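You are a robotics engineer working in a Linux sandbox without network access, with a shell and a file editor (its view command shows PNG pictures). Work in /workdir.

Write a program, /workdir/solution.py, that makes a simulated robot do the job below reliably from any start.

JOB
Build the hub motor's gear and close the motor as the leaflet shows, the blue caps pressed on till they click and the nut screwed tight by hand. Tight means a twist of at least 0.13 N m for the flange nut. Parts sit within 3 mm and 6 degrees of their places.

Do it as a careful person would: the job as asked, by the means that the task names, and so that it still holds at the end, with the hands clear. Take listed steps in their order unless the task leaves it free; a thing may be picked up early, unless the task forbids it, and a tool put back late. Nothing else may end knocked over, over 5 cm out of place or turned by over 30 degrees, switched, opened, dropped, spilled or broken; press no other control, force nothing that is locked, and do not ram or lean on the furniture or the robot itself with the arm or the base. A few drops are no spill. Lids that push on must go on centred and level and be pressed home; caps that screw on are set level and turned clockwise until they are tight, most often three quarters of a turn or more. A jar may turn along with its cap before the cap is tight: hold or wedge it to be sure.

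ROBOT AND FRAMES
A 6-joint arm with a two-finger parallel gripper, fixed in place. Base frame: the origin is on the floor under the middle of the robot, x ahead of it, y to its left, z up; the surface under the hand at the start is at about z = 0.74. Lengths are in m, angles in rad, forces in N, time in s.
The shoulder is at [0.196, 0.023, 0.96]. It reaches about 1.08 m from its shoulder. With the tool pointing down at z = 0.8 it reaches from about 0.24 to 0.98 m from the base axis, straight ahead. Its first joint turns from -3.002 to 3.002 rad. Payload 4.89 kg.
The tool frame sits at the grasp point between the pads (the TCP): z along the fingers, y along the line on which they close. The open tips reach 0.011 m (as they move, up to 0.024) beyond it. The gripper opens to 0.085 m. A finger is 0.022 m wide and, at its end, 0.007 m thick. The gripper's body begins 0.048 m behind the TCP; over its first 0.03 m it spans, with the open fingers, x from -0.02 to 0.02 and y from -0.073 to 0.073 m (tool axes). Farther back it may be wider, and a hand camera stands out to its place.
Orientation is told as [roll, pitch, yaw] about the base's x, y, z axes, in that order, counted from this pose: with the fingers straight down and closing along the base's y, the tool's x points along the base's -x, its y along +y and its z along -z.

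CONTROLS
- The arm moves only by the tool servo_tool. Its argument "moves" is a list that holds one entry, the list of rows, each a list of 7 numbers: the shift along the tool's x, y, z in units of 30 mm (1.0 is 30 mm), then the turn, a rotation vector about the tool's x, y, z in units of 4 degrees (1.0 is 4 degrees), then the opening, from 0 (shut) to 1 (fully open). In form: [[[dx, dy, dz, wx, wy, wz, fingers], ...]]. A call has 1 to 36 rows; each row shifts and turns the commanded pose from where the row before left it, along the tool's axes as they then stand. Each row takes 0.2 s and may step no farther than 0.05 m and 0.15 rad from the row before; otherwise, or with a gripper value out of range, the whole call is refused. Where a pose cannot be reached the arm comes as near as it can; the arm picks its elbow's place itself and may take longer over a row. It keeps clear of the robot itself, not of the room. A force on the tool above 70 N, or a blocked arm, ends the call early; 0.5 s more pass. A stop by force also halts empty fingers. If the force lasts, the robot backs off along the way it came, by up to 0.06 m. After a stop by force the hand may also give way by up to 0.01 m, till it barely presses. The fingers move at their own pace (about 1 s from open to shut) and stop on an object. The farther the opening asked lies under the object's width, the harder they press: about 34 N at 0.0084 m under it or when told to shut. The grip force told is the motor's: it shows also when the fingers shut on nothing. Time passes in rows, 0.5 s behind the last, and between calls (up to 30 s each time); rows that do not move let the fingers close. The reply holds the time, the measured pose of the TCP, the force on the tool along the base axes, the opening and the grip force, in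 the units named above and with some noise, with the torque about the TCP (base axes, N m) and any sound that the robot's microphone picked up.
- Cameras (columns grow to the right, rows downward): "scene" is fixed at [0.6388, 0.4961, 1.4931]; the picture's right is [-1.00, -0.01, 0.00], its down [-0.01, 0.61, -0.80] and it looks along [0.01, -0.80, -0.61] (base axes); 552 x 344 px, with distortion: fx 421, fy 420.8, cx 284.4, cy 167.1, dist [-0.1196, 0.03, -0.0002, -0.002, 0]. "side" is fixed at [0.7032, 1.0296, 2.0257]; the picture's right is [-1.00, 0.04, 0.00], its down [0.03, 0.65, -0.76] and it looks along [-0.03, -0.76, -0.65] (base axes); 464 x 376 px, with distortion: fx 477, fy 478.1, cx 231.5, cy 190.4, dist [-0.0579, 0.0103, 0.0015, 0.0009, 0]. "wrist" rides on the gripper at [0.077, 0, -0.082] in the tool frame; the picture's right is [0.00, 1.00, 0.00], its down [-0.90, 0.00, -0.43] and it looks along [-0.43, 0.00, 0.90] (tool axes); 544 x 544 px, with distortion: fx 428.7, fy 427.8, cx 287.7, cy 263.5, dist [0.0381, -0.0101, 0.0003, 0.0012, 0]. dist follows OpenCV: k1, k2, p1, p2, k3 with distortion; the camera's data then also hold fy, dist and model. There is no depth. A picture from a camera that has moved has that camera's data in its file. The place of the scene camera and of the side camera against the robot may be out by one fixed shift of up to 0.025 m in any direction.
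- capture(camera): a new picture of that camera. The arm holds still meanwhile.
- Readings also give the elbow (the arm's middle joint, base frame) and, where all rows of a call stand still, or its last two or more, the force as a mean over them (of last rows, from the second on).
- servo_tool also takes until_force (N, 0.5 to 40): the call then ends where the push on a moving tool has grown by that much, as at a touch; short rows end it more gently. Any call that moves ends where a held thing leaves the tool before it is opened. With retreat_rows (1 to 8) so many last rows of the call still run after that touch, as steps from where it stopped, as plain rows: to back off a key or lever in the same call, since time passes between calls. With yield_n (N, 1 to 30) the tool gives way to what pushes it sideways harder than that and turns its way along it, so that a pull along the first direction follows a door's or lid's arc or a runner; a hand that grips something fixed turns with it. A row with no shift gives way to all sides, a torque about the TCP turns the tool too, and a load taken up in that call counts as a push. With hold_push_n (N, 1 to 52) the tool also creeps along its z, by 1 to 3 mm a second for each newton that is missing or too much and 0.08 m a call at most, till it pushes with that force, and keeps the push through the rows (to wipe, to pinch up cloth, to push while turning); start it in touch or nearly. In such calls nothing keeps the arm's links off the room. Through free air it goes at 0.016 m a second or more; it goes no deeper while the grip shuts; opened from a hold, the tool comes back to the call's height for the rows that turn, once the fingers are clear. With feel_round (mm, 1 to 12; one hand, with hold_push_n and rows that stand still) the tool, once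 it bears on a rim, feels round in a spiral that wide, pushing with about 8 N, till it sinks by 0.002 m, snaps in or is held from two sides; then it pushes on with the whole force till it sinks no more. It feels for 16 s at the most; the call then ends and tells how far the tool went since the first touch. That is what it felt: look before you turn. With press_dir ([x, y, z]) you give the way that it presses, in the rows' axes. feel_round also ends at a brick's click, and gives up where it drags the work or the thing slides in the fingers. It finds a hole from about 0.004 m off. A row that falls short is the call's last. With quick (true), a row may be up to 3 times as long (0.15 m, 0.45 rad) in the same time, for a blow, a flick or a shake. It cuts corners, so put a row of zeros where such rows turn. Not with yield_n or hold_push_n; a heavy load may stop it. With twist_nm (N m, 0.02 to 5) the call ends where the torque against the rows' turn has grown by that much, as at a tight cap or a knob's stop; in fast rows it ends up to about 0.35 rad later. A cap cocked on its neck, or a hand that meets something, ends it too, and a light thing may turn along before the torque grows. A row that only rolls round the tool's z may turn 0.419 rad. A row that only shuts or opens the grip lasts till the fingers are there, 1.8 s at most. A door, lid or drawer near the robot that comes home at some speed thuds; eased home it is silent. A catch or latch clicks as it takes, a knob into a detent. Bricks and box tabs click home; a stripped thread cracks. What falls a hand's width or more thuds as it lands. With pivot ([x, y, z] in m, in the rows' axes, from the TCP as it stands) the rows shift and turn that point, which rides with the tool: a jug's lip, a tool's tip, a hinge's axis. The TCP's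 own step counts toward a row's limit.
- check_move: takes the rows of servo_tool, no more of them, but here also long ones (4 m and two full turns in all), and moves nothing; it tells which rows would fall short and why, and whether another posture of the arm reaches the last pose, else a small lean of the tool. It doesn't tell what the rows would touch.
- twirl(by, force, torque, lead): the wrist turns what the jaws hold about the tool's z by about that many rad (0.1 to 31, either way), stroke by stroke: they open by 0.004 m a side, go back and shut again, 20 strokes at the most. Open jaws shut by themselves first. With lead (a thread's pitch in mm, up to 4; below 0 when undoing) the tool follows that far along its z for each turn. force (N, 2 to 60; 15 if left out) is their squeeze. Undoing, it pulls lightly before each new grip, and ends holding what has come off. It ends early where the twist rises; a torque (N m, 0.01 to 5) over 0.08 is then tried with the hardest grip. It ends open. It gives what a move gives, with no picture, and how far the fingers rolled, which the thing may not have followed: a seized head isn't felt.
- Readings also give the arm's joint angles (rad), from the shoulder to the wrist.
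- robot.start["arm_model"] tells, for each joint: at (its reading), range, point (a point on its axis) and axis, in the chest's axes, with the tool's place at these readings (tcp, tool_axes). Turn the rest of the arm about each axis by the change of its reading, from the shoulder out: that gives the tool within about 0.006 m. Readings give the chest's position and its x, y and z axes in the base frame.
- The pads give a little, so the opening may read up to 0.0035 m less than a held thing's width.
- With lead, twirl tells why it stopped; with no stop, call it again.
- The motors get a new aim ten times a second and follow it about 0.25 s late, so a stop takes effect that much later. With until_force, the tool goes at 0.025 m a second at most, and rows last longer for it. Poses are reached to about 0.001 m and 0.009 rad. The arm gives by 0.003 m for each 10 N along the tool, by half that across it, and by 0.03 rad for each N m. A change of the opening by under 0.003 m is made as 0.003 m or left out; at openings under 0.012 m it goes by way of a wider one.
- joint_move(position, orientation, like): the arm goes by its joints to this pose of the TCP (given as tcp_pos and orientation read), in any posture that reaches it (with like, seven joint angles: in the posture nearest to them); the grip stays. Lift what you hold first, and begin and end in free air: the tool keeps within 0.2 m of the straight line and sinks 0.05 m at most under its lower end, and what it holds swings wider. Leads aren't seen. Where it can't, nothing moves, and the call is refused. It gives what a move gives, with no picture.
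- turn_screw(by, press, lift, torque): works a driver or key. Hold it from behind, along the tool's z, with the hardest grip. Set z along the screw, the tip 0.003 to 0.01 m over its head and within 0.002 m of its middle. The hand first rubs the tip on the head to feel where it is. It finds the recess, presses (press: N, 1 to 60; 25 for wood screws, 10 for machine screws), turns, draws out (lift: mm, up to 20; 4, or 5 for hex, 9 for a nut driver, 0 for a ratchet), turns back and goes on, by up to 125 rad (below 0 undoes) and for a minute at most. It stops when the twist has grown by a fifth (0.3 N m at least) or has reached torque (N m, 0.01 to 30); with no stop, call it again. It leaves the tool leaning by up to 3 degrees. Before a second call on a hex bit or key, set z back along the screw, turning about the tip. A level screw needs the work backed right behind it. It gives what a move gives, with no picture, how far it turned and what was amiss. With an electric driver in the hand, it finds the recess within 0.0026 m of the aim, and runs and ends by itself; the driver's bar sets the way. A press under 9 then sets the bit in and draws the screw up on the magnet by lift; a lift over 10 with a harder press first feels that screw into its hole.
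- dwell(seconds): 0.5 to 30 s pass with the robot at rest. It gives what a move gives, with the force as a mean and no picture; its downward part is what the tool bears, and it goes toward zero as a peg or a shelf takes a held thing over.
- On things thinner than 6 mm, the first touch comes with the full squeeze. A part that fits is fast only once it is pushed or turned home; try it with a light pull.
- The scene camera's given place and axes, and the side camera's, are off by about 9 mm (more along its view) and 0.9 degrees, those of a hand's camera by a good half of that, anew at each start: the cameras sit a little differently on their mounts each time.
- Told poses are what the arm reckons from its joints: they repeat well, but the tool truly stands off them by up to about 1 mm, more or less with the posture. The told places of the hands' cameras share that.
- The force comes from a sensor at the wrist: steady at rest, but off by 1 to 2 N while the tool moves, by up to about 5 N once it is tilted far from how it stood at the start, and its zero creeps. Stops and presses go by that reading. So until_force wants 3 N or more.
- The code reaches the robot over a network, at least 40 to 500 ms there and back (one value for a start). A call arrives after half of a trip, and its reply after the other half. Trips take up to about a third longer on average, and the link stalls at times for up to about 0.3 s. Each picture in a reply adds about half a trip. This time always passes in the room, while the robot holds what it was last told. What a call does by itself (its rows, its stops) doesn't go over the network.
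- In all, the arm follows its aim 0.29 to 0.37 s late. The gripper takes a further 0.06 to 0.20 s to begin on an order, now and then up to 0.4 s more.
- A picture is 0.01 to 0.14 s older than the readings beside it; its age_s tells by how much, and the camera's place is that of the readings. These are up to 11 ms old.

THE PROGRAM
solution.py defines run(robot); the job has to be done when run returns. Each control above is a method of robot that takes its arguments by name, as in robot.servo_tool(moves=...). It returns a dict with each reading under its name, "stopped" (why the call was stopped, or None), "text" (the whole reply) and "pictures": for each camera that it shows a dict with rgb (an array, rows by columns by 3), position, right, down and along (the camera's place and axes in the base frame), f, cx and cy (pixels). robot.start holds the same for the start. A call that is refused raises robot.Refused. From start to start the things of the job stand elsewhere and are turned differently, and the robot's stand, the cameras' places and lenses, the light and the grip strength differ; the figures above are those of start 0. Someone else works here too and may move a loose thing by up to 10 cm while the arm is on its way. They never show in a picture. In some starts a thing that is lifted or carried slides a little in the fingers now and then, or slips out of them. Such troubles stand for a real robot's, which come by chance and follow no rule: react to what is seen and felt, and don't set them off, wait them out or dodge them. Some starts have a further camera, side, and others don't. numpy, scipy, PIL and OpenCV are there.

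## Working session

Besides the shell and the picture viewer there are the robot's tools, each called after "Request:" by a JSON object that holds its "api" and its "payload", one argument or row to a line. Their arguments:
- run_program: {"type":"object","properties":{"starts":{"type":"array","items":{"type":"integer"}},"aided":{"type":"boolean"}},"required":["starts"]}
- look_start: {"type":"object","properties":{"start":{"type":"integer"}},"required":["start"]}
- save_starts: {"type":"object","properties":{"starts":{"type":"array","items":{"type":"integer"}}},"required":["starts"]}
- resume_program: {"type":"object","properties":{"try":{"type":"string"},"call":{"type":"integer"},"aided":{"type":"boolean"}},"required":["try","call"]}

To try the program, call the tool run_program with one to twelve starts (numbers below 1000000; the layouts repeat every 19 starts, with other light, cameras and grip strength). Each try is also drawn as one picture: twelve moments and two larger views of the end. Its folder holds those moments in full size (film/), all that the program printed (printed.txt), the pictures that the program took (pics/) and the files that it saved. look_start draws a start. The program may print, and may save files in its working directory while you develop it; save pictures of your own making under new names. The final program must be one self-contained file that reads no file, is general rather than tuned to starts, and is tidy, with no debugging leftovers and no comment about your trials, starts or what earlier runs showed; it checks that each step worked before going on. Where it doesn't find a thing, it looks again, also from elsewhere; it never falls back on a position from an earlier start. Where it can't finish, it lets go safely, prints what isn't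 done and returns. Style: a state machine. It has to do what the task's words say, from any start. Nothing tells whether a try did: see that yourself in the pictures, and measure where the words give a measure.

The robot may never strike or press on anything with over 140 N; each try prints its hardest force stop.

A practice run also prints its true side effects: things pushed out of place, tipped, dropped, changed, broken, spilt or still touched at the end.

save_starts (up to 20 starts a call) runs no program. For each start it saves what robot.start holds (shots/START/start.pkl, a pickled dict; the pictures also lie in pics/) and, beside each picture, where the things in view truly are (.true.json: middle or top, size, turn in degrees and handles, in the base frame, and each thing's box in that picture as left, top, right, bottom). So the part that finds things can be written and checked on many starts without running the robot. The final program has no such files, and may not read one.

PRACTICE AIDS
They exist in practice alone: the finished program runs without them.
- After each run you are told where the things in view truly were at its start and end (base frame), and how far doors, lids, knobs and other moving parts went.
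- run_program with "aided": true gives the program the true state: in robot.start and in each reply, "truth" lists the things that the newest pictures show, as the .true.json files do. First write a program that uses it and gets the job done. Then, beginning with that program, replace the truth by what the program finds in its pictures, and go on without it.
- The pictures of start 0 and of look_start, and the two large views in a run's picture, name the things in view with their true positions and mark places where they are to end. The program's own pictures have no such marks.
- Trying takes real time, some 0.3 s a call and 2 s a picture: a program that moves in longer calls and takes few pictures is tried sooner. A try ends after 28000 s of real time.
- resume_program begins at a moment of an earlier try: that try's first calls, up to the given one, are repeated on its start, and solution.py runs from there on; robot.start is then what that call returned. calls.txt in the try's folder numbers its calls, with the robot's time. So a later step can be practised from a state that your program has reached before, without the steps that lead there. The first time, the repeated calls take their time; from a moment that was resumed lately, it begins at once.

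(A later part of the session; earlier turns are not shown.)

View /workdir/v/a.png

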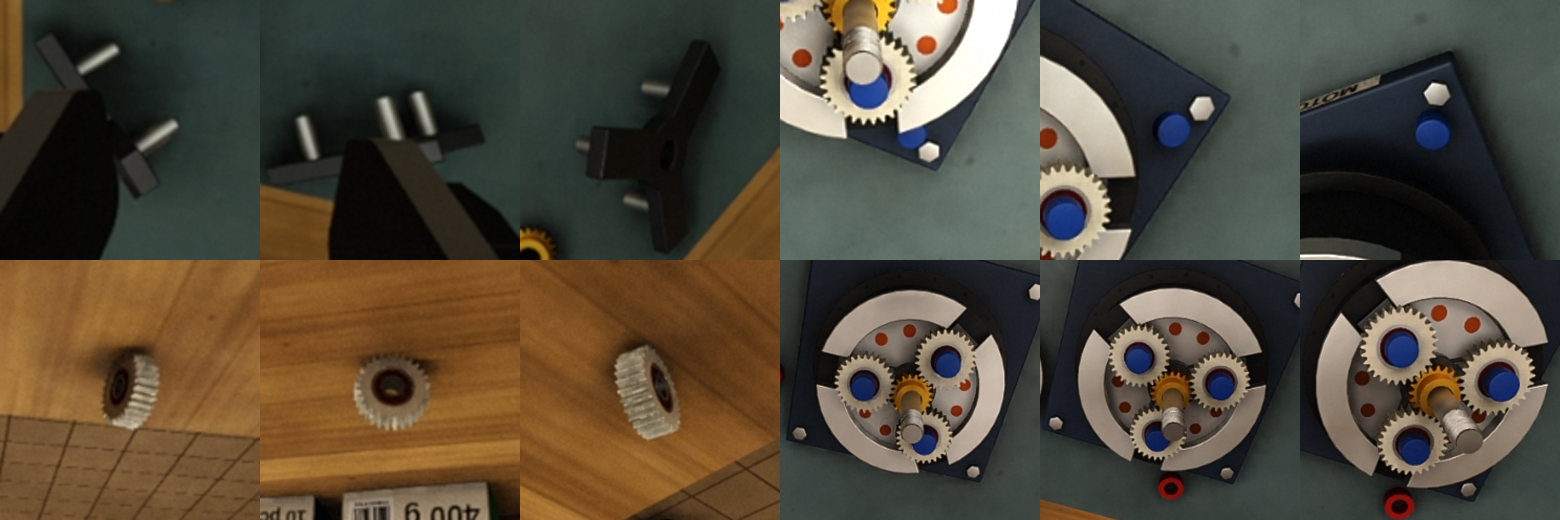

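```bash
cd /workdir && cat build.sh && wc -l src/* && cat src/e_job.py
```

```text
#!/bin/sh
cd /workdir
if [ "$1" = final ]; then cat src/[a-e]_*.py | grep -v '# DEV$' > solution.py; else cat src/[a-e]_*.py $1 > solution.py; fi
python3 -c "import ast;ast.parse(open('solution.py').read())" && wc -l solution.py
  285 src/a_base.py
  329 src/b_parts.py
  155 src/c_arm.py
  183 src/d_bench.py
  589 src/e_job.py
 1541 total


# ---------------------------------------------------------------- the job

@dataclass(frozen=True)
class Step:
    kind: Kind
    entry: float            # height of the part's foot as it meets the axle, pin or gears
    rest: float             # ... where it comes to rest
    home: float             # ... once it is pressed or screwed home
    pin: int = None
    slack: float = 0.004    # how far above its rest it may be let go

    def __str__(self):
        return self.kind.name + ("" if self.pin is None else f" {self.pin + 1}")


STEPS = (Step(CARRIER, AXLE_TOP, FLOOR, FLOOR),
         Step(SUN, AXLE_TOP, RIM_TOP, RIM_TOP),
         *(Step(PLANET, PIN_TOP, RIM_TOP, RIM_TOP, pin) for pin in range(3)),
         *(Step(CAP, PIN_TOP, 0.089, 0.0878, pin, slack=0.002) for pin in range(3)),
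         Step(RING, 0.099, RIM_TOP, RIM_TOP),
         Step(COVER, AXLE_TOP, 0.0755, 0.0755),
         Step(SPACER, AXLE_TOP, 0.120, 0.120),
         Step(NUT, AXLE_TOP, 0.143, 0.132, slack=0.002))

# Turn from the bench's cross direction, pitch and camera distance.
CALIBRATION_VIEWS = ((0, 0.44, 0.28), (0, -0.4, 0.28), (0.9, 0, 0.23), (1.75, 0, 0.27), (1.75, 0.4, 0.27),
                     (0, 0, 0.22), (-0.9, 0, 0.27), (-1.75, 0, 0.23), (-1.75, 0.4, 0.27))
# Depth and distance to the left, from the motor.
SURVEY_SPOTS = ((0.12, 0.13), (0.12, 0.38), (-0.12, 0.38), (-0.12, 0.13),
                (-0.12, -0.13), (-0.12, -0.38), (0.12, -0.38), (0.12, -0.13))
OUTER_SPOTS = ((0.3, -0.35), (0.15, -0.6), (-0.1, -0.6), (-0.1, 0.6), (0.15, 0.6), (0.3, 0.35))
SURVEY_HEIGHT = 0.42
RIGHTING_PITCH = 1.1
ALL_TURNS = np.radians(np.arange(-180, 180, 10))
FAINT = 0.25
TOUCH = 6.0
NUT_PITCH = 1.75
NUT_TORQUE = 0.2
MOST_SETBACKS = 12


def log(*a, **k):  # DEV
    with open("log.txt", "a") as f:  # DEV
        print(*a, **k, file=f)  # DEV
  # DEV
  # DEV
class Setback(Exception):
    """A step did not go as planned; `retry` is the state to go on with, if not the usual recovery."""

    def __init__(self, what, retry=None):
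        super().__init__(what)
        self.retry = retry


@dataclass
class Hold:
    """A part in the fingers."""
    offset: np.ndarray      # from the TCP to the middle of its foot, in the tool's axes
    turn: float             # its turn less the tool's yaw
    pitch: float
    width: float
    shown: np.ndarray = None    # the offset that the camera showed when it was taken

    def pose_for(self, place, yaw):
        return Pose(place - attitude(yaw, self.pitch) @ self.offset, yaw, self.pitch)


class Job:
    """A state machine: each state is a method that returns the next one, or None at the end."""

    def __init__(self, robot):
        self.robot = robot
        self.arm = Arm(robot)
        self.bench = None
        self.sighted = None         # rough middle and turn of the motor's dots
        self.pins = []
        self.done = 0
        self.setbacks = 0
        self.part = None
        self.grip = None
        self.hold = None
        self.ring_offset = None     # from the axle
        self.failed_yaws = []
        self.missed = None          # the kind that was last searched for
        self.looks = None           # what is left of this step's search
        self.likely_turns = ALL_TURNS   # where the top of a tipped part may point

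    def run(self):
        state = self.find_motor
        while state:
            try:
                state = state()
            except (Setback, self.robot.Refused) as setback:
                print(f"{self.step}: {setback}")
                log(f"!! {self.step}: {setback} at", self.arm.reading["clock"], state.__name__, self.bench and (round(distance(self.arm.position, self.bench.motor), 3), round(self.arm.position[2] - self.bench.top, 3)), self.arm.position.round(3))  # DEV
                self.setbacks += 1
                if state == self.give_up:
                    return
                state = getattr(setback, "retry", None) or self.recover
                if self.setbacks > MOST_SETBACKS:
                    state = self.give_up

    @property
    def step(self):
        return STEPS[self.done]

    @property
    def kind(self):
        return self.step.kind

    def loose(self):
        """How many parts of each kind are still to go on."""
        return Counter(step.kind for step in STEPS[self.done:])

    def target(self, height):
        """The middle of this step's axle or pin, at a height above the bench."""
        xy = self.bench.motor if self.step.pin is None else self.pins[self.step.pin]
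        return at_height(xy, self.bench.top + height)

    # ------------------------------------------------------------ moving and looking

    def go(self, pose, **options):
        if not self.arm.move(pose, **options):
            raise Setback(f"stopped on the way: {self.arm.reading['stopped']}")

    def travel(self, goal):
        """Up, across and down, no higher than it takes to clear what stands on the bench."""
        shape = hand_shape(self.arm.opening)[::3]
        if self.hold:
            foot = self.hold.offset + circle(self.kind.radius, 0)[::4, :3] @ attitude(0, self.hold.pitch)
            shape = np.vstack([shape, np.c_[foot, np.zeros(len(foot))]])
        start = self.arm.pose
        lowest = max(start.position[2], goal.position[2])
        for z in np.arange(lowest, max(lowest, self.bench.top + 0.4) + 0.01, 0.02):
            route = [start.at(z).towards(goal.at(z), share) for share in np.linspace(0, 1, 25)]
            if min(self.bench.room(pose, shape, self.part) for pose in route) > 0.018:
                break
        if z > start.position[2] + 0.002:
            self.go(self.within_reach(start.at(z)))
        self.go(self.within_reach(goal.at(z)))
        if z > goal.position[2] + 0.002:
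            self.go(goal)

    @staticmethod
    def within_reach(pose):
        for drawn_in in np.arange(0, 0.2, 0.01):
            nearer = pose.shifted([*(-drawn_in * unit(outwards(pose.position))), 0])
            if nearer.reachable:
                return nearer
        return pose

    def look_at(self, point, height, turn=0.0, lean=0.26):
        """A picture of a place on the bench, or None if the hand can't get there."""
        shape = hand_shape(self.arm.opening)
        for rise in (0.0, 0.06, 0.12):
            pose = camera_pose(point, height + rise, outwards(point) + turn, lean)
            if pose and self.bench.room(pose, shape) > 0.025:
                self.travel(pose)
                return self.arm.look()
        return None

    def scan(self, point, height, turn=0.0):
        view = self.look_at(point, height, turn)
        if view:
            self.bench.take_note(view, self.loose(), self.missed)

    def part_in_hand(self, reach):
        """The held part as the camera sees it: its offset in the tool's axes, and the match."""
        view = self.arm.look()
        expected = view.tool_place + view.tool_axes @ self.hold.offset
        seen = fit_part(view, self.kind, expected, reach, self.arm.pose.yaw + self.hold.turn, shaded=True)
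        return (seen.place - view.tool_place) @ view.tool_axes, seen

    def check_width(self):
        if abs(self.arm.opening - self.hold.width) > 0.0035:
            raise Setback("it is no longer in the fingers as it was taken")

    # ------------------------------------------------------------ states: getting to know the bench

    def find_motor(self):
        self.arm.set_opening(FULL_OPENING)
        hints = [find_mat(View(picture)) for name, picture in self.robot.start["pictures"].items() if name != "wrist"]
        sweep = [FIRST_AXIS + reach * unit(angle) for reach in (0.62, 0.8) for angle in (-0.9, -0.45, 0.0, 0.45)]
        for spot in [hint for hint in hints if hint is not None] + sweep:
            pose = camera_pose(at_height(spot, NOMINAL_BENCH), SURVEY_HEIGHT + 0.02, outwards(spot))
            if not pose:
                continue
            self.go(self.arm.pose.at(max(self.arm.position[2], pose.position[2])))
            self.go(pose)
            view = self.arm.look()
            dots = find_dot_circle(view, spot, NOMINAL_BENCH, 0.3)
            if dots and len(measure_dots(view, dots[0], NOMINAL_BENCH + FLOOR, dots[1])[0]) >= 4:
                self.sighted = dots
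                return self.calibrate_camera
        print("The motor wasn't found.")
        return self.give_up

    def calibrate_camera(self):
        centre, turn = self.sighted
        sight = [-math.sin(CAMERA_LEAN), 0, math.cos(CAMERA_LEAN)]
        pictures = []
        for swing, pitch, reach in CALIBRATION_VIEWS:
            yaw = outwards(centre) + swing + 0.1 * (self.setbacks % 3)
            tool = at_height(centre, NOMINAL_BENCH + FLOOR) - attitude(yaw, pitch) @ (
                CAMERA_IN_TOOL + np.multiply(sight, reach))
            self.go(Pose(tool, yaw, pitch))
            pictures.append(self.arm.look().picture)
        fit = calibrate(pictures, centre, NOMINAL_BENCH, turn)
        if not fit or fit[2] > 0.6:
            raise Setback("the camera couldn't be calibrated on the motor")
        motor, self.arm.mount = fit[0][:3] - [0, 0, FLOOR], fit[1]
        notch, side = find_notches(View(pictures[0], self.arm.mount), motor, motor[2])
        self.bench = Bench(motor, nearest_yaw(side, TAU / 4, motor), notch)
        log("motor", motor.round(4), "mount", self.arm.mount.round(4), round(fit[2], 2), np.degrees([notch, side]).round(1))  # DEV
        return self.locate_leaflet

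    def locate_leaflet(self):
        bench = self.bench
        self.go(Pose(at_height(bench.motor, bench.top + 0.34), bench.across))
        for left in (0.0, 0.12, -0.12):
            pose = camera_pose(bench.place(0.19, left), SURVEY_HEIGHT + 0.04, bench.across, lean=0.35)
            if pose and not bench.leaflet:
                self.go(pose)
                bench.leaflet = find_leaflet(self.arm.look(), bench.motor, bench.across)
        log("leaflet", bench.leaflet)  # DEV
        return self.survey

    def survey(self):
        for spot in SURVEY_SPOTS:
            self.scan(self.bench.place(*spot), SURVEY_HEIGHT)
            if len(self.bench.parts) == len(STEPS):
                break
        log("parts", len(self.bench.parts))  # DEV
        return self.choose_part

    def begin_search(self):
        """Plans the looks for a missing part: under the hand, where it was, then all over the bench."""
        bench = self.bench
        self.looks = [(at_height(self.arm.position, bench.top), 0.32)]
        if self.part:
            self.looks.append((self.part.place, 0.32))
            bench.parts.remove(self.part)
        for turn, spots in ((0.0, SURVEY_SPOTS + OUTER_SPOTS), (1.3, SURVEY_SPOTS), (-1.3, SURVEY_SPOTS)):
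            self.looks += [(bench.place(*spot), SURVEY_HEIGHT - 0.04 * abs(turn), turn) for spot in spots]
        self.part, self.missed, bench.ruled_out = None, self.kind, []
        self.arm.set_opening(FULL_OPENING)
        return self.search

    def search(self):
        if not self.looks:
            print(f"The {self.kind.name} wasn't found.")
            return self.give_up
        self.scan(*self.looks.pop(0))
        log("  search", len(self.bench.of_kind(self.kind)), [(p.place[:2].round(3).tolist(), round(p.score, 2)) for p in self.bench.of_kind(self.kind)[:2]])  # DEV
        return self.choose_part

    def examine(self):
        """Looks from three sides at a part that may have tipped over, or be no part at all."""
        bench, middle, views = self.bench, self.part.middle, []
        self.arm.asked_opening = FULL_OPENING
        for turn in (0.0, 1.9, -1.9, -1.0, 1.0):
            view = self.look_at(middle, 0.17, turn, lean=0.5) if len(views) < 3 else None
            if view:
                bench.hide_fixtures(view)
                if view.around(middle, middle[2], [self.kind.radius])[1].mean() > 0.8:
                    views.append(view)
        bench.parts.remove(self.part)
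        self.part = fit_lying_part(views, self.kind, at_height(middle, bench.top), self.likely_turns) if views else None
        self.likely_turns = ALL_TURNS
        log("  examine", len(views), self.part and (self.part.middle.round(3), round(self.part.tilt, 2), round(self.part.turn, 2), round(self.part.score, 2)))  # DEV
        if self.part and self.part.score > 0.37:
            bench.parts.append(self.part)
            return self.plan_grip
        self.part = None
        bench.ruled_out.append(middle)
        return self.choose_part

    # ------------------------------------------------------------ states: taking a part

    def best_grip(self, part):
        refused = []
        for grip in self.bench.grips(part, self.failed_yaws):
            if len(refused) > 20:
                break
            if all(pose.pitch != grip.pose.pitch or abs(pose.yaw - grip.pose.yaw) > 0.7 for pose in refused):
                if self.arm.can_reach(grip.pose):
                    return grip
                refused.append(grip.pose)
        return None

    def choose_part(self):
        def crowded(part):
            grip = next(self.bench.grips(part, self.failed_yaws), None)
            return not grip or grip.room < 0.005

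        parts = self.bench.of_kind(self.kind)
        if not parts:
            return self.begin_search if self.looks is None else self.search
        found = [part for part in parts if part.score] or parts[:1]
        self.part = min(found, key=lambda part: (crowded(part), distance(part.place, self.arm.position)))
        return self.examine if self.kind is self.missed and self.kind.body else self.plan_grip

    def plan_grip(self):
        self.grip = self.best_grip(self.part)
        if not self.grip:
            raise Setback("it lies out of reach")
        return self.take if self.part.tilt else self.approach

    def approach(self):
        """Hovers over the part and measures it from there."""
        part, kind = self.part, self.kind
        self.arm.asked_opening = self.grip.opening
        self.travel(self.grip.pose.shifted([0, 0, kind.height - kind.tips + 0.045]))
        view = self.arm.look()
        seen = fit_part(view, kind, part.place, 0.005, part.turn)
        log(self.step, "hover", ((seen.place - part.place) * 1000).round(1), round(seen.score, 2), "room", round(self.grip.room, 3), self.grip.plain, round(self.grip.pose.yaw, 2), self.grip.pose.pitch)  # DEV
        if seen.score < 0.65 * kind.clear or not has_its_colours(view, seen):
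            raise Setback("it isn't where it was seen")
        shift = seen.place - part.place
        part.place, part.turn = seen.place, seen.turn
        grip = next(self.bench.grips(part, self.failed_yaws), None)
        if grip and abs(grip.pose.yaw - self.grip.pose.yaw) < 0.3 and grip.pose.pitch == self.grip.pose.pitch:
            self.grip = grip
        else:
            self.grip.pose = self.grip.pose.shifted(shift)
        return self.take

    def take(self):
        arm, part, grip = self.arm, self.part, self.grip
        arm.asked_opening = grip.opening
        self.travel(grip.pose.shifted([0, 0, 2 * part.half_height + 0.018]))
        if not arm.lower(grip.pose.shifted([0, 0, 0.005]), TOUCH):
            arm.lower(grip.pose, TOUCH)
        if arm.position[2] > grip.pose.position[2] + 0.0025:
            self.failed_yaws.append(grip.pose.yaw)
            raise Setback("the hand didn't get down to it")
        arm.set_opening(0.0)
        if not -0.003 - 0.003 * bool(part.tilt) < arm.opening - grip.width < 0.004:
            raise Setback(f"the fingers closed to {arm.opening:.4f} m")
        offset = ((part.middle if part.tilt else part.place) - arm.position) @ arm.axes
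        offset[1] = min((-left for _, left in self.kind.holds), key=lambda side: abs(side - offset[1]))
        turn = wrap(part.turn - arm.pose.yaw, TAU if part.tilt else self.kind.period or TAU)
        self.hold = Hold(offset, turn, RIGHTING_PITCH if grip.righting else grip.pose.pitch, arm.opening)
        return self.lift

    def lift(self):
        if self.grip.plain:
            offset, seen = self.part_in_hand(0.002)
            log("  grip", (self.hold.offset * 1000).round(1), ((offset - self.hold.offset) * 1000).round(1), round(seen.score, 2), round(self.arm.opening, 4))  # DEV
            self.hold.shown = offset if seen.score > FAINT else self.hold.offset
            self.hold.offset = self.hold.shown + np.clip((self.hold.offset - self.hold.shown) / 2, -0.0005, 0.0005)
        self.go(self.arm.pose.shifted([0, 0, 0.04]), step=0.015)
        self.check_width()
        return self.carry if self.grip.plain else self.set_down

    def set_down(self):
        """Puts the part on a free place, to take it anew."""
        self.put_aside()
        self.failed_yaws = []
        if self.part.upside_down:
            self.likely_turns = self.arm.pose.yaw + math.pi + ALL_TURNS / 2
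        if self.part.tilt:
            raise Setback("it had tipped over and was turned", self.begin_search)
        return self.plan_grip

    def put_aside(self):
        hold, part = self.hold, self.part
        shape = hand_shape(hold.width + 0.008)
        for place in self.bench.free_places(part, self.arm.position):
            if self.grip.righting:
                yaws = outwards(place) + np.array([0, 0.5, -0.5, 1.0, -1.0])
            elif part.tilt:
                yaws = [outwards(place) - wrap(hold.turn + math.pi) / 2]
            else:
                yaws = [nearest_yaw(self.arm.pose.yaw, TAU / 4, place)]
            poses = (hold.pose_for(place, yaw) for yaw in yaws)
            pose = next((pose for pose in poses if pose.reachable and self.bench.room(pose, shape, part) > 0.012
                         and self.arm.can_reach(pose.shifted([0, 0, 0.01]))), None)
            if pose:
                break
        else:
            raise Setback("there is no free place to put it")
        self.travel(pose.shifted([0, 0, 0.035]))
        self.arm.lower(pose.shifted([0, 0, -0.005]), TOUCH)
        log("  put aside", place.round(3), round(pose.yaw, 2), pose.pitch, ((self.arm.position - pose.position) * 1000).round(1))  # DEV
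        part.place, part.turn = place, self.arm.pose.yaw + hold.turn
        self.let_go(0.05)

    def let_go(self, rise):
        self.arm.set_opening(self.arm.opening + 0.008)
        self.hold = None
        self.go(self.arm.pose.shifted([0, 0, rise]), step=0.015)

    # ------------------------------------------------------------ states: putting it on

    def placing_yaw(self):
        """The yaw at which the part fits and the fingers stay clear of the other parts."""
        motor = self.bench.motor
        if self.kind is CARRIER:
            return nearest_yaw(self.bench.notch - self.hold.turn, TAU / 3, motor)
        if self.kind is RING:
            gap = self.bench.notch + TAU / 6
            return nearest_yaw(gap + np.sign(self.hold.offset[1]) * TAU / 4, TAU / 3, motor)
        if self.step.pin is not None:
            return nearest_yaw(bearing(self.pins[self.step.pin] - motor[:2]), TAU / 2, motor)
        return outwards(motor)

    def carry(self):
        self.travel(self.hold.pose_for(self.target(AXLE_TOP + 0.022), self.placing_yaw()))
        self.check_width()
        offset, seen = self.part_in_hand(0.006 if self.kind is RING else 0.004)
        slide = offset - self.hold.shown
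        log("  above", (slide * 1000).round(1), round(seen.score, 2), round(wrap(seen.turn - self.arm.pose.yaw - self.hold.turn, self.kind.period or 1e-9), 3), round(self.arm.opening, 4))  # DEV
        if seen.score > FAINT and self.kind is RING:
            self.hold.offset = offset       # held by its wall, it may swing a little
        elif seen.score < FAINT or abs(slide[0]) > 0.0012 or abs(slide[1]) > 0.003:
            raise Setback("it slid in the fingers")
        return self.insert

    def from_target(self, height):
        """From this step's axle or pin, at a height, to the held part's foot."""
        return self.arm.position + self.arm.axes @ self.hold.offset - self.target(height)

    def insert(self):
        arm, step = self.arm, self.step
        arm.clicked = False
        touched = arm.lower(self.hold.pose_for(self.target(step.entry + 0.012), self.placing_yaw()), TOUCH)
        for _ in range(2):
            touched = touched or arm.sink(0.004, TOUCH, -self.from_target(0)[:2])
        log("  entry", (self.from_target(0) @ arm.axes * 1000).round(2)[:2], end=" ")  # DEV
        for attempt in range(3):
            arm.sink(self.from_target(step.rest)[2] + 0.004, TOUCH + 2 * attempt)
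            self.check_width()
            log("short", (self.from_target(step.rest) @ arm.axes * [1000, 1000, -1000]).round(2), arm.reading["contact_force"], end=" ")  # DEV
            short = self.from_target(step.rest)[2]
            if short < step.slack:
                log()  # DEV
                return self.release
            if attempt < 2:
                arm.rest(5, hold_push_n=8, feel_round=3, press_dir=list(-arm.axes[2]))
                log("felt", arm.clicked, (arm.reading["stopped"] or "")[:8], end=" ")  # DEV
            if self.from_target(step.rest)[2] > short - 0.001:
                break
        raise Setback(f"it stuck {short:.4f} m above its place")

    def release(self):
        self.bench.parts.remove(self.part)
        self.part = None
        if self.kind is NUT:
            self.hold = None
            return self.tighten_nut
        self.let_go(0.014)
        return self.press_cap if self.kind is CAP else self.inspect

    def press_cap(self):
        arm = self.arm
        arm.set_opening(0.0)
        home = Pose(self.target(self.step.home + CAP.height + tip_length(0.0)), arm.pose.yaw)
        self.go(home.shifted([0, 0, 0.008]), step=0.01)
        arm.sink(0.012, TOUCH)
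        log("  touch", round((arm.position[2] - home.position[2]) * 1000, 1), end=" ")  # DEV
        arm.sink(0.02, 40)
        if not arm.clicked:
            arm.rest(10, hold_push_n=52)
        log("press", arm.clicked, round((arm.position[2] - home.position[2]) * 1000, 1), arm.reading["contact_force"])  # DEV
        pressed = arm.clicked or arm.position[2] < home.position[2] - 0.0003
        self.go(home.shifted([0, 0, 0.012]), step=0.01)
        if not pressed:
            raise Setback("it didn't click", self.press_cap)
        return self.inspect

    def tighten_nut(self):
        arm = self.arm
        for _ in range(4):
            arm.reading = self.robot.twirl(by=31, force=20, torque=NUT_TORQUE, lead=NUT_PITCH)
            arm.asked_opening = arm.opening
            log("  twirl", arm.reading["stopped"], arm.position, arm.reading["ft_torque"], "crack" in arm.reading["text"], arm.opening)  # DEV
            if "twist" in (arm.reading["stopped"] or ""):
                return self.gauge_nut
        raise Setback("it didn't come tight", self.give_up)

    def gauge_nut(self):
        """Feels for the top of the nut, with the fingers either side of the axle."""
        arm, opening = self.arm, 2 * AXLE_RADIUS + 0.003
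        home = Pose(self.target(self.step.home + NUT.height + tip_length(opening)), arm.pose.yaw)
        self.go(home.shifted([0, 0, 0.016]), step=0.01)
        arm.set_opening(opening)
        arm.sink(0.02, TOUCH)
        proud = arm.position[2] - home.position[2]
        log("  nut proud", round(proud * 1000, 1))  # DEV
        self.go(home.shifted([0, 0, 0.016]), step=0.01)
        if proud > 0.002:
            arm.set_opening(2 * NUT.radius + 0.008)
            self.go(home.shifted([0, 0, proud + NUT.tips - NUT.height]), step=0.005)
            raise Setback(f"it is tight {proud:.4f} m above its place", self.tighten_nut)
        return self.inspect

    def seen_on_motor(self, height):
        """This step's part as pictures from above show it near its place, or None."""
        bench, place = self.bench, self.target(height)
        ahead = outwards(bench.motor)
        side = 1 if (place - bench.motor)[:2] @ unit(ahead + TAU / 4) > 0 else -1
        self.go(self.arm.pose.at(max(self.arm.position[2], bench.top + 0.2)))
        self.arm.asked_opening = 0.06
        for swing, aside in ((0.0, 0.05), (-1.0, 0.0), (0.8, 0.03)):
            yaw = ahead + side * swing
            self.travel(Pose(place + [*(side * aside * unit(yaw + TAU / 4) + 0.015 * unit(yaw)), 0.15], yaw))
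            view = self.arm.look()
            if self.kind is not NUT:
                view.hide(bench.motor + np.vstack([circle(AXLE_RADIUS, z)[:, :3] for z in (
                    height + self.kind.height, AXLE_TOP)]))
            seen = fit_part(view, self.kind, place, 0.005, bench.notch if self.kind is CARRIER else None)
            log("  seated", ((seen.place - place)[:2] * 1000).round(2), round(seen.score, 2), round(seen.turn - bench.notch, 3))  # DEV
            if seen.score > 0.6 * self.kind.clear and (self.kind is RING or distance(seen.place, place) < 0.0025):
                return seen
        return None

    def inspect(self):
        seen = self.seen_on_motor(self.step.home)
        if not seen:
            raise Setback("it isn't seen in its place")
        if self.kind is CARRIER:
            self.pins = [self.bench.motor[:2] + PIN_CIRCLE * unit(seen.turn + k * TAU / 3) for k in range(3)]
        if self.kind is RING:
            self.ring_offset = (seen.place - self.bench.motor) * [1, 1, 0]
            if np.linalg.norm(self.ring_offset) > min(0.0015 + 0.0003 * self.setbacks, 0.0025):
                raise Setback("it lies off centre", self.centre_ring)
        return self.next_step

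    def centre_ring(self):
        """Pushes the ring to the middle with the edge of the closed fingers."""
        away = self.ring_offset / np.linalg.norm(self.ring_offset)
        centred = Pose(self.target(RIM_TOP + 0.004 + tip_length(0.0)) + (RING.radius + FINGER_HALF_WIDTH) * away,
                       nearest_yaw(bearing(away), TAU / 2, self.bench.motor))
        beside = centred.shifted(self.ring_offset + 0.004 * away)
        self.arm.set_opening(0.0)
        self.travel(beside.shifted([0, 0, 0.025]))
        if not self.arm.lower(beside, TOUCH):
            self.arm.lower(centred, TOUCH)
            log("  nudged", ((self.arm.position - centred.position) @ away * 1000).round(1), self.arm.reading["contact_force"])  # DEV
        self.go(beside, step=0.005)
        return self.inspect

    def next_step(self):
        if self.done + 1 == len(STEPS):
            return self.finish
        self.done, self.setbacks, self.failed_yaws, self.looks = self.done + 1, 0, [], None
        return self.choose_part

    # ------------------------------------------------------------ states: recovering and ending

    def draw_back(self):
        """Lifts the hand out of whatever it met; true if it still holds the part."""
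        arm = self.arm
        arm.rest()
        if self.hold and abs(arm.opening - self.hold.width) < 0.0035:
            if distance(arm.position, self.bench.motor) < 0.08:
                self.go(arm.pose.shifted([0, 0, max(-self.from_target(AXLE_TOP + 0.03)[2], 0)]), step=0.01)
            return True
        self.hold = None
        arm.set_opening(max(arm.opening, self.kind.width) + 0.006)
        self.go(arm.pose.shifted([0, 0, 0.05]), step=0.015)
        return False

    def recover(self):
        over_place = self.hold and distance(self.arm.position, self.target(0)) < self.kind.radius + 0.015
        if self.draw_back():
            return self.set_down
        if over_place and self.seen_on_motor(self.step.rest):
            self.bench.parts.remove(self.part)
            self.part = None
            return {CAP: self.press_cap, NUT: self.gauge_nut}.get(self.kind, self.inspect)
        return self.begin_search if self.bench else self.find_motor

    def finish(self):
        self.go(self.arm.pose.shifted([0, 0, 0.08]))
        print("The gear is built and the motor is closed.")

    def give_up(self):
        print("Not done:", ", ".join(str(step) for step in STEPS[self.done:]))
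        if self.draw_back():
            self.put_aside()
        self.go(self.within_reach(self.arm.pose.at(max(self.arm.position[2], NOMINAL_BENCH + 0.25))))


def run(robot):
    Job(robot).run()
```

```bash
cd /workdir && cat src/a_base.py src/c_arm.py
```

```text
"""Builds the hub motor's planetary gear and closes the motor.

The order is the leaflet's: carrier, sun, three planets, three caps, ring, cover,
spacer, nut. The hand camera is calibrated on the motor's twelve winding dots.
Lengths are in metres, angles in radians, heights count from the bench top.
"""
import functools
import heapq
import itertools
import math
from collections import Counter
from dataclasses import dataclass, field

import cv2
import numpy as np
from scipy import ndimage, optimize
from scipy.spatial.transform import Rotation

TAU = 2 * math.pi

# The robot.
NOMINAL_BENCH = 0.74
FULL_OPENING = 0.085
AIM_STEP = 0.001
FINGERS_DOWN = np.diag([-1.0, 1.0, -1.0])
FIRST_AXIS = np.array([0.06, 0.0])
SHOULDER_HEIGHT = 0.96
ARM_FOLDED = 0.165
ARM_LENGTH = 0.80
WRIST_TO_TCP = 0.242
WRIST_ASIDE = 0.133
WRIST_AHEAD = 0.1
FINGER_HALF_WIDTH = 0.011
CAMERA_IN_TOOL = np.array([0.077, 0.0, -0.082])
CAMERA_LEAN = math.radians(25.5)

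# The motor on its stand.
PLATE_HALF = 0.085
PLATE_TOP = 0.016
BOLT_RADIUS = 0.1054
FLOOR = 0.0658
DOT_CIRCLE = 0.036
DOT_RADIUS = 0.0037
RIM_TOP = 0.0748
AXLE_RADIUS = 0.006
AXLE_TOP = 0.149
PIN_CIRCLE = 0.030
PIN_TOP = 0.0948
MOTOR_OUTLINE = ((0.077, RIM_TOP), (0.061, 0.104), (0.018, 0.122), (0.012, AXLE_TOP))   # radius, top

# The leaflet.
LEAFLET_WIDTH = 0.42
LEAFLET_TOP = 0.267
LEAFLET_LEAN = 0.135
LEAFLET_DEPTH = 0.195


def unit(angle):
    return np.array([math.cos(angle), math.sin(angle)])


def wrap(angle, period=TAU):
    return (angle + period / 2) % period - period / 2


def bearing(vector):
    return math.atan2(vector[1], vector[0])


def distance(a, b):
    """Between two places, as seen from above."""
    return math.hypot(a[0] - b[0], a[1] - b[1])


def at_height(xy, z):
    return np.array([xy[0], xy[1], z], float)


def attitude(yaw, pitch=0.0, roll=0.0):
    """The tool's axes in the base frame; a negative pitch points the fingers ahead."""
    return Rotation.from_euler("xyz", [roll, pitch, yaw]).as_matrix() @ FINGERS_DOWN


def tip_length(opening):
    """How far the fingertips reach beyond the TCP."""
    return float(np.interp(opening, [0, 0.012, 0.021, 0.038, 0.059, 0.085],
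                           [0.0242, 0.0246, 0.0244, 0.023, 0.0193, 0.011]))


def finger_sections(opening):
    """Cross-sections of a finger in the tool frame: z, inner y, outer y and half the width."""
    half = opening / 2
    knuckle = 0.063 + 0.12 * opening
    above_tip = np.array([0.0, 0.017, 0.020, 0.038, 0.046, 0.056, 0.086, 0.100])
    inner = [half, half, half, half, half, 0.6 * half, 0.0, 0.0]
    outer = [*(half + np.array([0.0075, 0.0075, 0.015, 0.019, 0.031, 0.034])), knuckle, knuckle]
    width = [0.011, 0.011, 0.011, 0.0135, 0.0195, 0.0195, 0.0195, 0.0195]
    return np.c_[tip_length(opening) - above_tip, inner, outer, width]


# ---------------------------------------------------------------- pictures

class View:
    """A picture with its camera; `mount` corrects the told place and axes of the camera."""

    def __init__(self, picture, mount=(0.0,) * 6):
        self.picture = picture
        self.rgb = picture["rgb"]
        told = np.array([picture[key] for key in ("right", "down", "along")], float)
        self.origin = np.array(picture["position"], float) + np.array(mount[:3]) @ told
        self.axes = Rotation.from_rotvec(mount[3:]).as_matrix() @ told
        self.focal = np.array([picture["f"], picture.get("fy", picture["f"])], float)
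        self.middle = np.array([picture["cx"], picture["cy"]], float)
        self.lens = np.array(picture.get("dist", np.zeros(5)), float)
        self.clear = np.ones(self.rgb.shape[:2], np.uint8)

    def project(self, points):
        local = (np.asarray(points, float) - self.origin) @ self.axes.T
        depth = np.maximum(local[..., 2], 1e-3)
        x, y = np.clip(local[..., 0] / depth, -1.3, 1.3), np.clip(local[..., 1] / depth, -1.3, 1.3)
        k1, k2, p1, p2, k3 = self.lens
        r2 = x * x + y * y
        gain = 1 + r2 * (k1 + r2 * (k2 + r2 * k3))
        bent = np.stack([x * gain + 2 * p1 * x * y + p2 * (r2 + 2 * x * x),
                         y * gain + 2 * p2 * x * y + p1 * (r2 + 2 * y * y)], -1)
        return bent * self.focal + self.middle

    def rays(self, pixels):
        flat = (np.asarray(pixels, float).reshape(-1, 1, 2) - self.middle) / self.focal
        flat = cv2.undistortPoints(flat, np.eye(3), self.lens).reshape(-1, 2)
        return np.c_[flat, np.ones(len(flat))] @ self.axes

    def on_plane(self, pixels, z):
        rays = self.rays(pixels)
        return (self.origin + rays * ((z - self.origin[2]) / rays[:, 2:]))[:, :2]

    def hide(self, corners):
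        """Leaves out what lies behind the convex body with these corners."""
        hull = cv2.convexHull(np.round(self.project(corners)).astype(np.int32))
        cv2.fillConvexPoly(self.clear, hull, 0)

    def sample(self, points):
        """Colours at a 2-d array of points, and which of the points are in plain view."""
        pixels = self.project(points).astype(np.float32)
        colours = cv2.remap(self.rgb.astype(np.float32), pixels, None, cv2.INTER_LINEAR,
                            borderMode=cv2.BORDER_REPLICATE)
        return colours, cv2.remap(self.clear, pixels, None, cv2.INTER_NEAREST) > 0

    def plan(self, centre, z, half, cell):
        """The level plane at height z, seen from above: colours, seen cells and their places."""
        steps = np.arange(-round(half / cell), round(half / cell) + 1) * cell
        x, y = np.meshgrid(centre[0] + steps, centre[1] + steps)
        points = np.dstack([x, y, np.full_like(x, z)])
        return (*self.sample(points), points[..., :2])

    def around(self, centre, z, radii, count=180):
        """Colours on level circles, one row for each radius, and the angles of the columns."""
        angles = np.arange(count) * TAU / count
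        a, r = np.meshgrid(angles, radii)
        points = np.dstack([centre[0] + r * np.cos(a), centre[1] + r * np.sin(a), np.full_like(a, z)])
        return (*self.sample(points), angles)


def chroma(colours):
    """Colours without their brightness; the darkest ones fade to neutral."""
    return (colours + 6) / (colours.sum(-1, keepdims=True) + 18)


def redness(colours):
    c = chroma(colours)
    return c[..., 0] - c[..., 2]


def correlate(image, kernel):
    return cv2.filter2D(image.astype(np.float32), -1, kernel.astype(np.float32),
                        borderType=cv2.BORDER_CONSTANT)


def polar_cells(half, cell):
    steps = np.arange(-round(half / cell), round(half / cell) + 1) * cell
    x, y = np.meshgrid(steps, steps)
    return np.hypot(x, y), np.arctan2(y, x)


def harmonic(values, angles, order):
    """Phase of the peaks, and strength, of a pattern that repeats `order` times in a turn."""
    wave = np.mean((values - values.mean()) * np.exp(1j * order * angles))
    return np.angle(wave) / order, abs(wave)


def largest_patch(mask):
    labels, count = ndimage.label(mask)
    return labels == 1 + np.argmax(np.bincount(labels.ravel())[1:]) if count else mask > 0


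def find_mat(view):
    """Middle of the largest even, dull blue-green patch in front of the robot, or None."""
    cell = 0.005
    colours, seen, places = view.plan((0.6, 0.0), NOMINAL_BENCH, 1.0, cell)
    c = chroma(cv2.GaussianBlur(colours, (0, 0), 1.0))
    near = seen & (np.linalg.norm(places, axis=-1) < 1.2) & (places[..., 0] > 0.05)
    if not near.any():
        return None
    dull = near & (colours[..., 2] < 0.75 * np.percentile(colours[near], 98))
    bands = [dull & (abs(c[..., 1] - c[..., 0] - cool) < 0.016) for cool in np.arange(0.025, 0.11, 0.008)]
    mat = max((largest_patch(ndimage.binary_opening(band, np.ones((3, 3)))) for band in bands), key=np.sum)
    if mat.sum() * cell ** 2 < 0.05:
        return None
    return np.array(cv2.minAreaRect(places[mat].astype(np.float32))[0])


def find_dot_circle(view, near, bench, half):
    """Middle and turn of the circle of twelve orange dots on the motor's floor."""
    cell = 0.001
    colours, seen, places = view.plan(near, bench + FLOOR, half, cell)
    radius, angle = polar_cells(0.045, cell)
    band = np.exp(-0.5 * ((radius - DOT_CIRCLE) / 0.0025) ** 2)
    band /= band.sum()
    red = redness(colours) * seen
    wave = correlate(red, band * np.cos(12 * angle)) + 1j * correlate(red, band * np.sin(12 * angle))
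    best = np.unravel_index(np.argmax(abs(wave)), wave.shape)
    return (places[best], np.angle(wave[best]) / 12) if abs(wave[best]) > 0.03 else None


def dot_places(centre, z, turn):
    angles = turn + np.arange(12) * TAU / 12
    return np.c_[centre[0] + DOT_CIRCLE * np.cos(angles), centre[1] + DOT_CIRCLE * np.sin(angles),
                 np.full(12, z)]


def measure_dots(view, centre, z, turn):
    """Numbers and pixels of the dots that show whole."""
    numbers, pixels = [], []
    cell = 0.00025
    for number, place in enumerate(dot_places(centre, z, turn)):
        colours, seen, places = view.plan(place, z, 0.0075, cell)
        red = cv2.GaussianBlur(redness(colours), (0, 0), 1.5)
        low, high = np.percentile(red, [30, 93])
        if not seen.all() or high - low < 0.1:
            continue
        cells = places[largest_patch(red > (low + high) / 2)]
        spread = 2 * np.sqrt(np.linalg.eigvalsh(np.cov(cells.T))) / DOT_RADIUS
        if 0.8 < spread[0] and spread[1] < 1.25 and spread[0] > 0.88 * spread[1]:
            numbers.append(number)
            pixels.append(view.project(at_height(cells.mean(0), z)))
    return np.array(numbers, int), np.array(pixels).reshape(-1, 2)


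def calibrate(pictures, centre, bench, turn):
    """Fits the motor's place and the camera's mount; gives (x, y, z, turn), mount and misfit."""
    sightings = []
    for picture in pictures:
        view = View(picture)
        circle = find_dot_circle(view, centre, bench, 0.08)
        if circle:
            numbers, pixels = measure_dots(view, circle[0], bench + FLOOR,
                                           turn + wrap(circle[1] - turn, TAU / 12))
            if len(numbers) >= 5:
                sightings.append((picture, numbers, pixels))
    if len(sightings) < 6:
        return None

    def misfit(x):
        dots = dot_places(x[:2], x[2], x[3])
        errors = [(View(picture, x[4:]).project(dots[numbers]) - pixels).ravel()
                  for picture, numbers, pixels in sightings]
        return np.concatenate(errors + [x[4:7] / 0.02, x[7:] / 0.03])

    fit = optimize.least_squares(misfit, np.r_[centre, bench + FLOOR, turn, np.zeros(6)],
                                 loss="soft_l1", f_scale=0.4, x_scale=0.01)
    return fit.x[:4], fit.x[4:], float(np.sqrt(np.mean(fit.fun ** 2)))


def find_notches(view, centre, bench):
    """Direction of one of the rim's three notches, and of one side of the stand's plate."""
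    colours, _, angles = view.around(centre, bench + RIM_TOP, np.linspace(0.048, 0.056, 5), 720)
    light = colours.sum(-1).mean(0)
    dark = light < (np.percentile(light, 8) + np.percentile(light, 35)) / 2
    notch, _ = harmonic(dark.astype(float), angles, 3)
    colours, _, angles = view.around(centre, bench + PLATE_TOP, [BOLT_RADIUS], 720)
    light = colours.sum(-1)[0]
    sides = notch + np.arange(3) * TAU / 3
    bolts = [np.median(np.interp(side + TAU / 8 + np.arange(4) * TAU / 4, angles, light, period=TAU))
             for side in sides]
    return notch, sides[int(np.argmax(bolts))]


# ---------------------------------------------------------------- the arm

@dataclass(frozen=True, eq=False)
class Pose:
    position: np.ndarray
    yaw: float
    pitch: float = 0.0

    @property
    def axes(self):
        return attitude(self.yaw, self.pitch)

    def shifted(self, shift):
        return Pose(self.position + shift, self.yaw, self.pitch)

    def at(self, z):
        return Pose(at_height(self.position, z), self.yaw, self.pitch)

    def towards(self, other, share):
        return Pose(self.position + share * (other.position - self.position),
                    self.yaw + share * (other.yaw - self.yaw), self.pitch + share * (other.pitch - self.pitch))

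    @property
    def wrist(self):
        """Its place, how far out its first joint lies, and the direction of the arm's plane."""
        wrist = self.position - WRIST_TO_TCP * self.axes[:, 2]
        out = math.sqrt(max(distance(wrist, FIRST_AXIS) ** 2 - WRIST_ASIDE ** 2, 0.0))
        return wrist, out - WRIST_AHEAD, outwards(wrist) - math.atan2(WRIST_ASIDE, out)

    @property
    def reachable(self):
        wrist, out, plane = self.wrist
        return (out > 0.08 and ARM_FOLDED < math.hypot(out, wrist[2] - SHOULDER_HEIGHT) < ARM_LENGTH
                and abs(self.yaw - plane) < 2.8)


def outwards(place):
    """The direction away from the robot's first axis."""
    return bearing(place[:2] - FIRST_AXIS)


def nearest_yaw(yaw, period, place):
    """Of the yaws that differ by whole periods, the one that keeps the camera on the robot's side."""
    return outwards(place) + wrap(yaw - outwards(place), period)


class Arm:
    """Straight moves in the base frame, and the hand camera."""

    def __init__(self, robot):
        self.robot = robot
        self.reading = robot.start
        self.asked_opening = min(robot.start["gripper_width"], FULL_OPENING)
        self.mount = np.zeros(6)
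        self.clicked = False        # since this was last cleared
        camera = View(robot.start["pictures"]["wrist"])
        self.camera_axes = camera.axes @ self.axes
        self.camera_place = (camera.origin - self.position) @ self.axes

    @property
    def position(self):
        return np.array(self.reading["tcp_pos"], float)

    @property
    def axes(self):
        roll, pitch, yaw = self.reading["orientation"]
        return attitude(yaw, pitch, roll)

    @property
    def pose(self):
        """With the yaw unwrapped as the wrist joint has it."""
        joints, (_, pitch, yaw) = self.reading["joint angles"], self.reading["orientation"]
        rough = joints[0] - joints[6]
        return Pose(self.position, rough + wrap(yaw - rough), pitch)

    @property
    def opening(self):
        return self.reading["gripper_width"]

    def row(self, shift=(0, 0, 0), turn=(0, 0, 0)):
        return [float(v) for v in (*np.divide(shift, 0.03), *np.divide(turn, math.radians(4)),
                                   self.asked_opening / FULL_OPENING)]

    def send(self, rows, **options):
        """Runs the rows; true if nothing stopped them."""
        for first in range(0, len(rows), 36):
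            self.reading = self.robot.servo_tool(moves=[rows[first:first + 36]], **options)
            self.clicked |= "snap" in self.reading["text"]
            if self.reading["stopped"]:
                return False
        return True

    def rest(self, count=2, **options):
        return self.send([self.row()] * count, **options)

    def set_opening(self, opening):
        self.asked_opening = float(np.clip(opening, 0.0, FULL_OPENING))
        return self.rest(3)

    def rows_to(self, goal, shares):
        """Rows along the straight line to a pose, each of them this share of the way."""
        start, shift = self.pose, goal.position - self.position
        first = np.array([start.yaw, start.pitch, self.reading["orientation"][0]])
        last = np.array([goal.yaw, goal.pitch, 0.0])
        rows, axes = [], self.axes
        for share, done in zip(shares, np.cumsum(shares)):
            following = attitude(*(first + (last - first) * done))
            rows.append(self.row(axes.T @ shift * share, Rotation.from_matrix(axes.T @ following).as_rotvec()))
            axes = following
        return rows

    def can_reach(self, goal):
        """Whether the arm gets down to this pose from above without meeting itself."""
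        down = self.row(goal.axes.T @ [0, 0, -0.03])
        rows = self.rows_to(goal.shifted([0, 0, 0.06]), np.full(7, 1 / 7)) + [down] * 2
        rows_short = self.robot.check_move(moves=[rows])["text"].partition("(")[0]
        return not {"7", "8", "9"} & set(rows_short)

    def move(self, goal, step=0.035, **options):
        """A straight line that starts and ends gently; true if nothing stopped it."""
        start = self.pose
        count = max(np.linalg.norm(goal.position - start.position) / step,
                    math.hypot(goal.yaw - start.yaw, goal.pitch - start.pitch) / 0.125)
        pace = np.ones(max(1, math.ceil(count)))
        if len(pace) > 2:
            pace = np.r_[0.4, pace, 0.4]
        ok = self.send(self.rows_to(goal, pace / pace.sum()) + [self.row()] * 2, **options)  # DEV
        if distance(self.position, goal.position) > 0.006 and "left the tool" not in self.reading["text"]: log("  ?? missed", ((self.position - goal.position) * 1000).round(), start.position.round(3), round(start.yaw, 2), goal.position.round(3), round(goal.yaw, 2), round(goal.pitch, 2), self.reading["joint angles"], self.reading["stopped"], self.reading["text"][:200].replace("\n", " "))  # DEV
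        return ok  # DEV
        return self.send(self.rows_to(goal, pace / pace.sum()) + [self.row()] * 2, **options)

    def lower(self, goal, force):
        """Goes to the goal by feel; true if something was touched on the way."""
        return not self.move(goal, step=0.005, until_force=force)

    def sink(self, depth, force, aside=(0.0, 0.0)):
        """Goes down by feel, and aside by whole steps of the arm's aim; true if something was touched."""
        shift = self.axes.T @ [*(AIM_STEP * np.round(np.divide(aside, AIM_STEP))), -depth]
        count = max(math.ceil(abs(depth) / 0.005), 1)
        return not self.send([self.row(shift / count)] * count + [self.row()] * 2, until_force=force)

    def look(self):
        """A picture from the hand, without the fingers; it also knows where the tool stood."""
        picture = self.robot.capture(camera="wrist")["pictures"]["wrist"]
        told, view = View(picture), View(picture, self.mount)
        view.tool_axes = told.axes.T @ self.camera_axes
        view.tool_place = told.origin - view.tool_axes @ self.camera_place
        sections = finger_sections(self.opening)[:6]
        for side in (-1, 1):
            for piece in zip(sections, sections[1:]):
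                corners = [[x, side * y, z] for z, *ys, half in piece for y in ys for x in (-half, half)]
                view.hide(view.tool_place + corners @ view.tool_axes.T)
        return view
```

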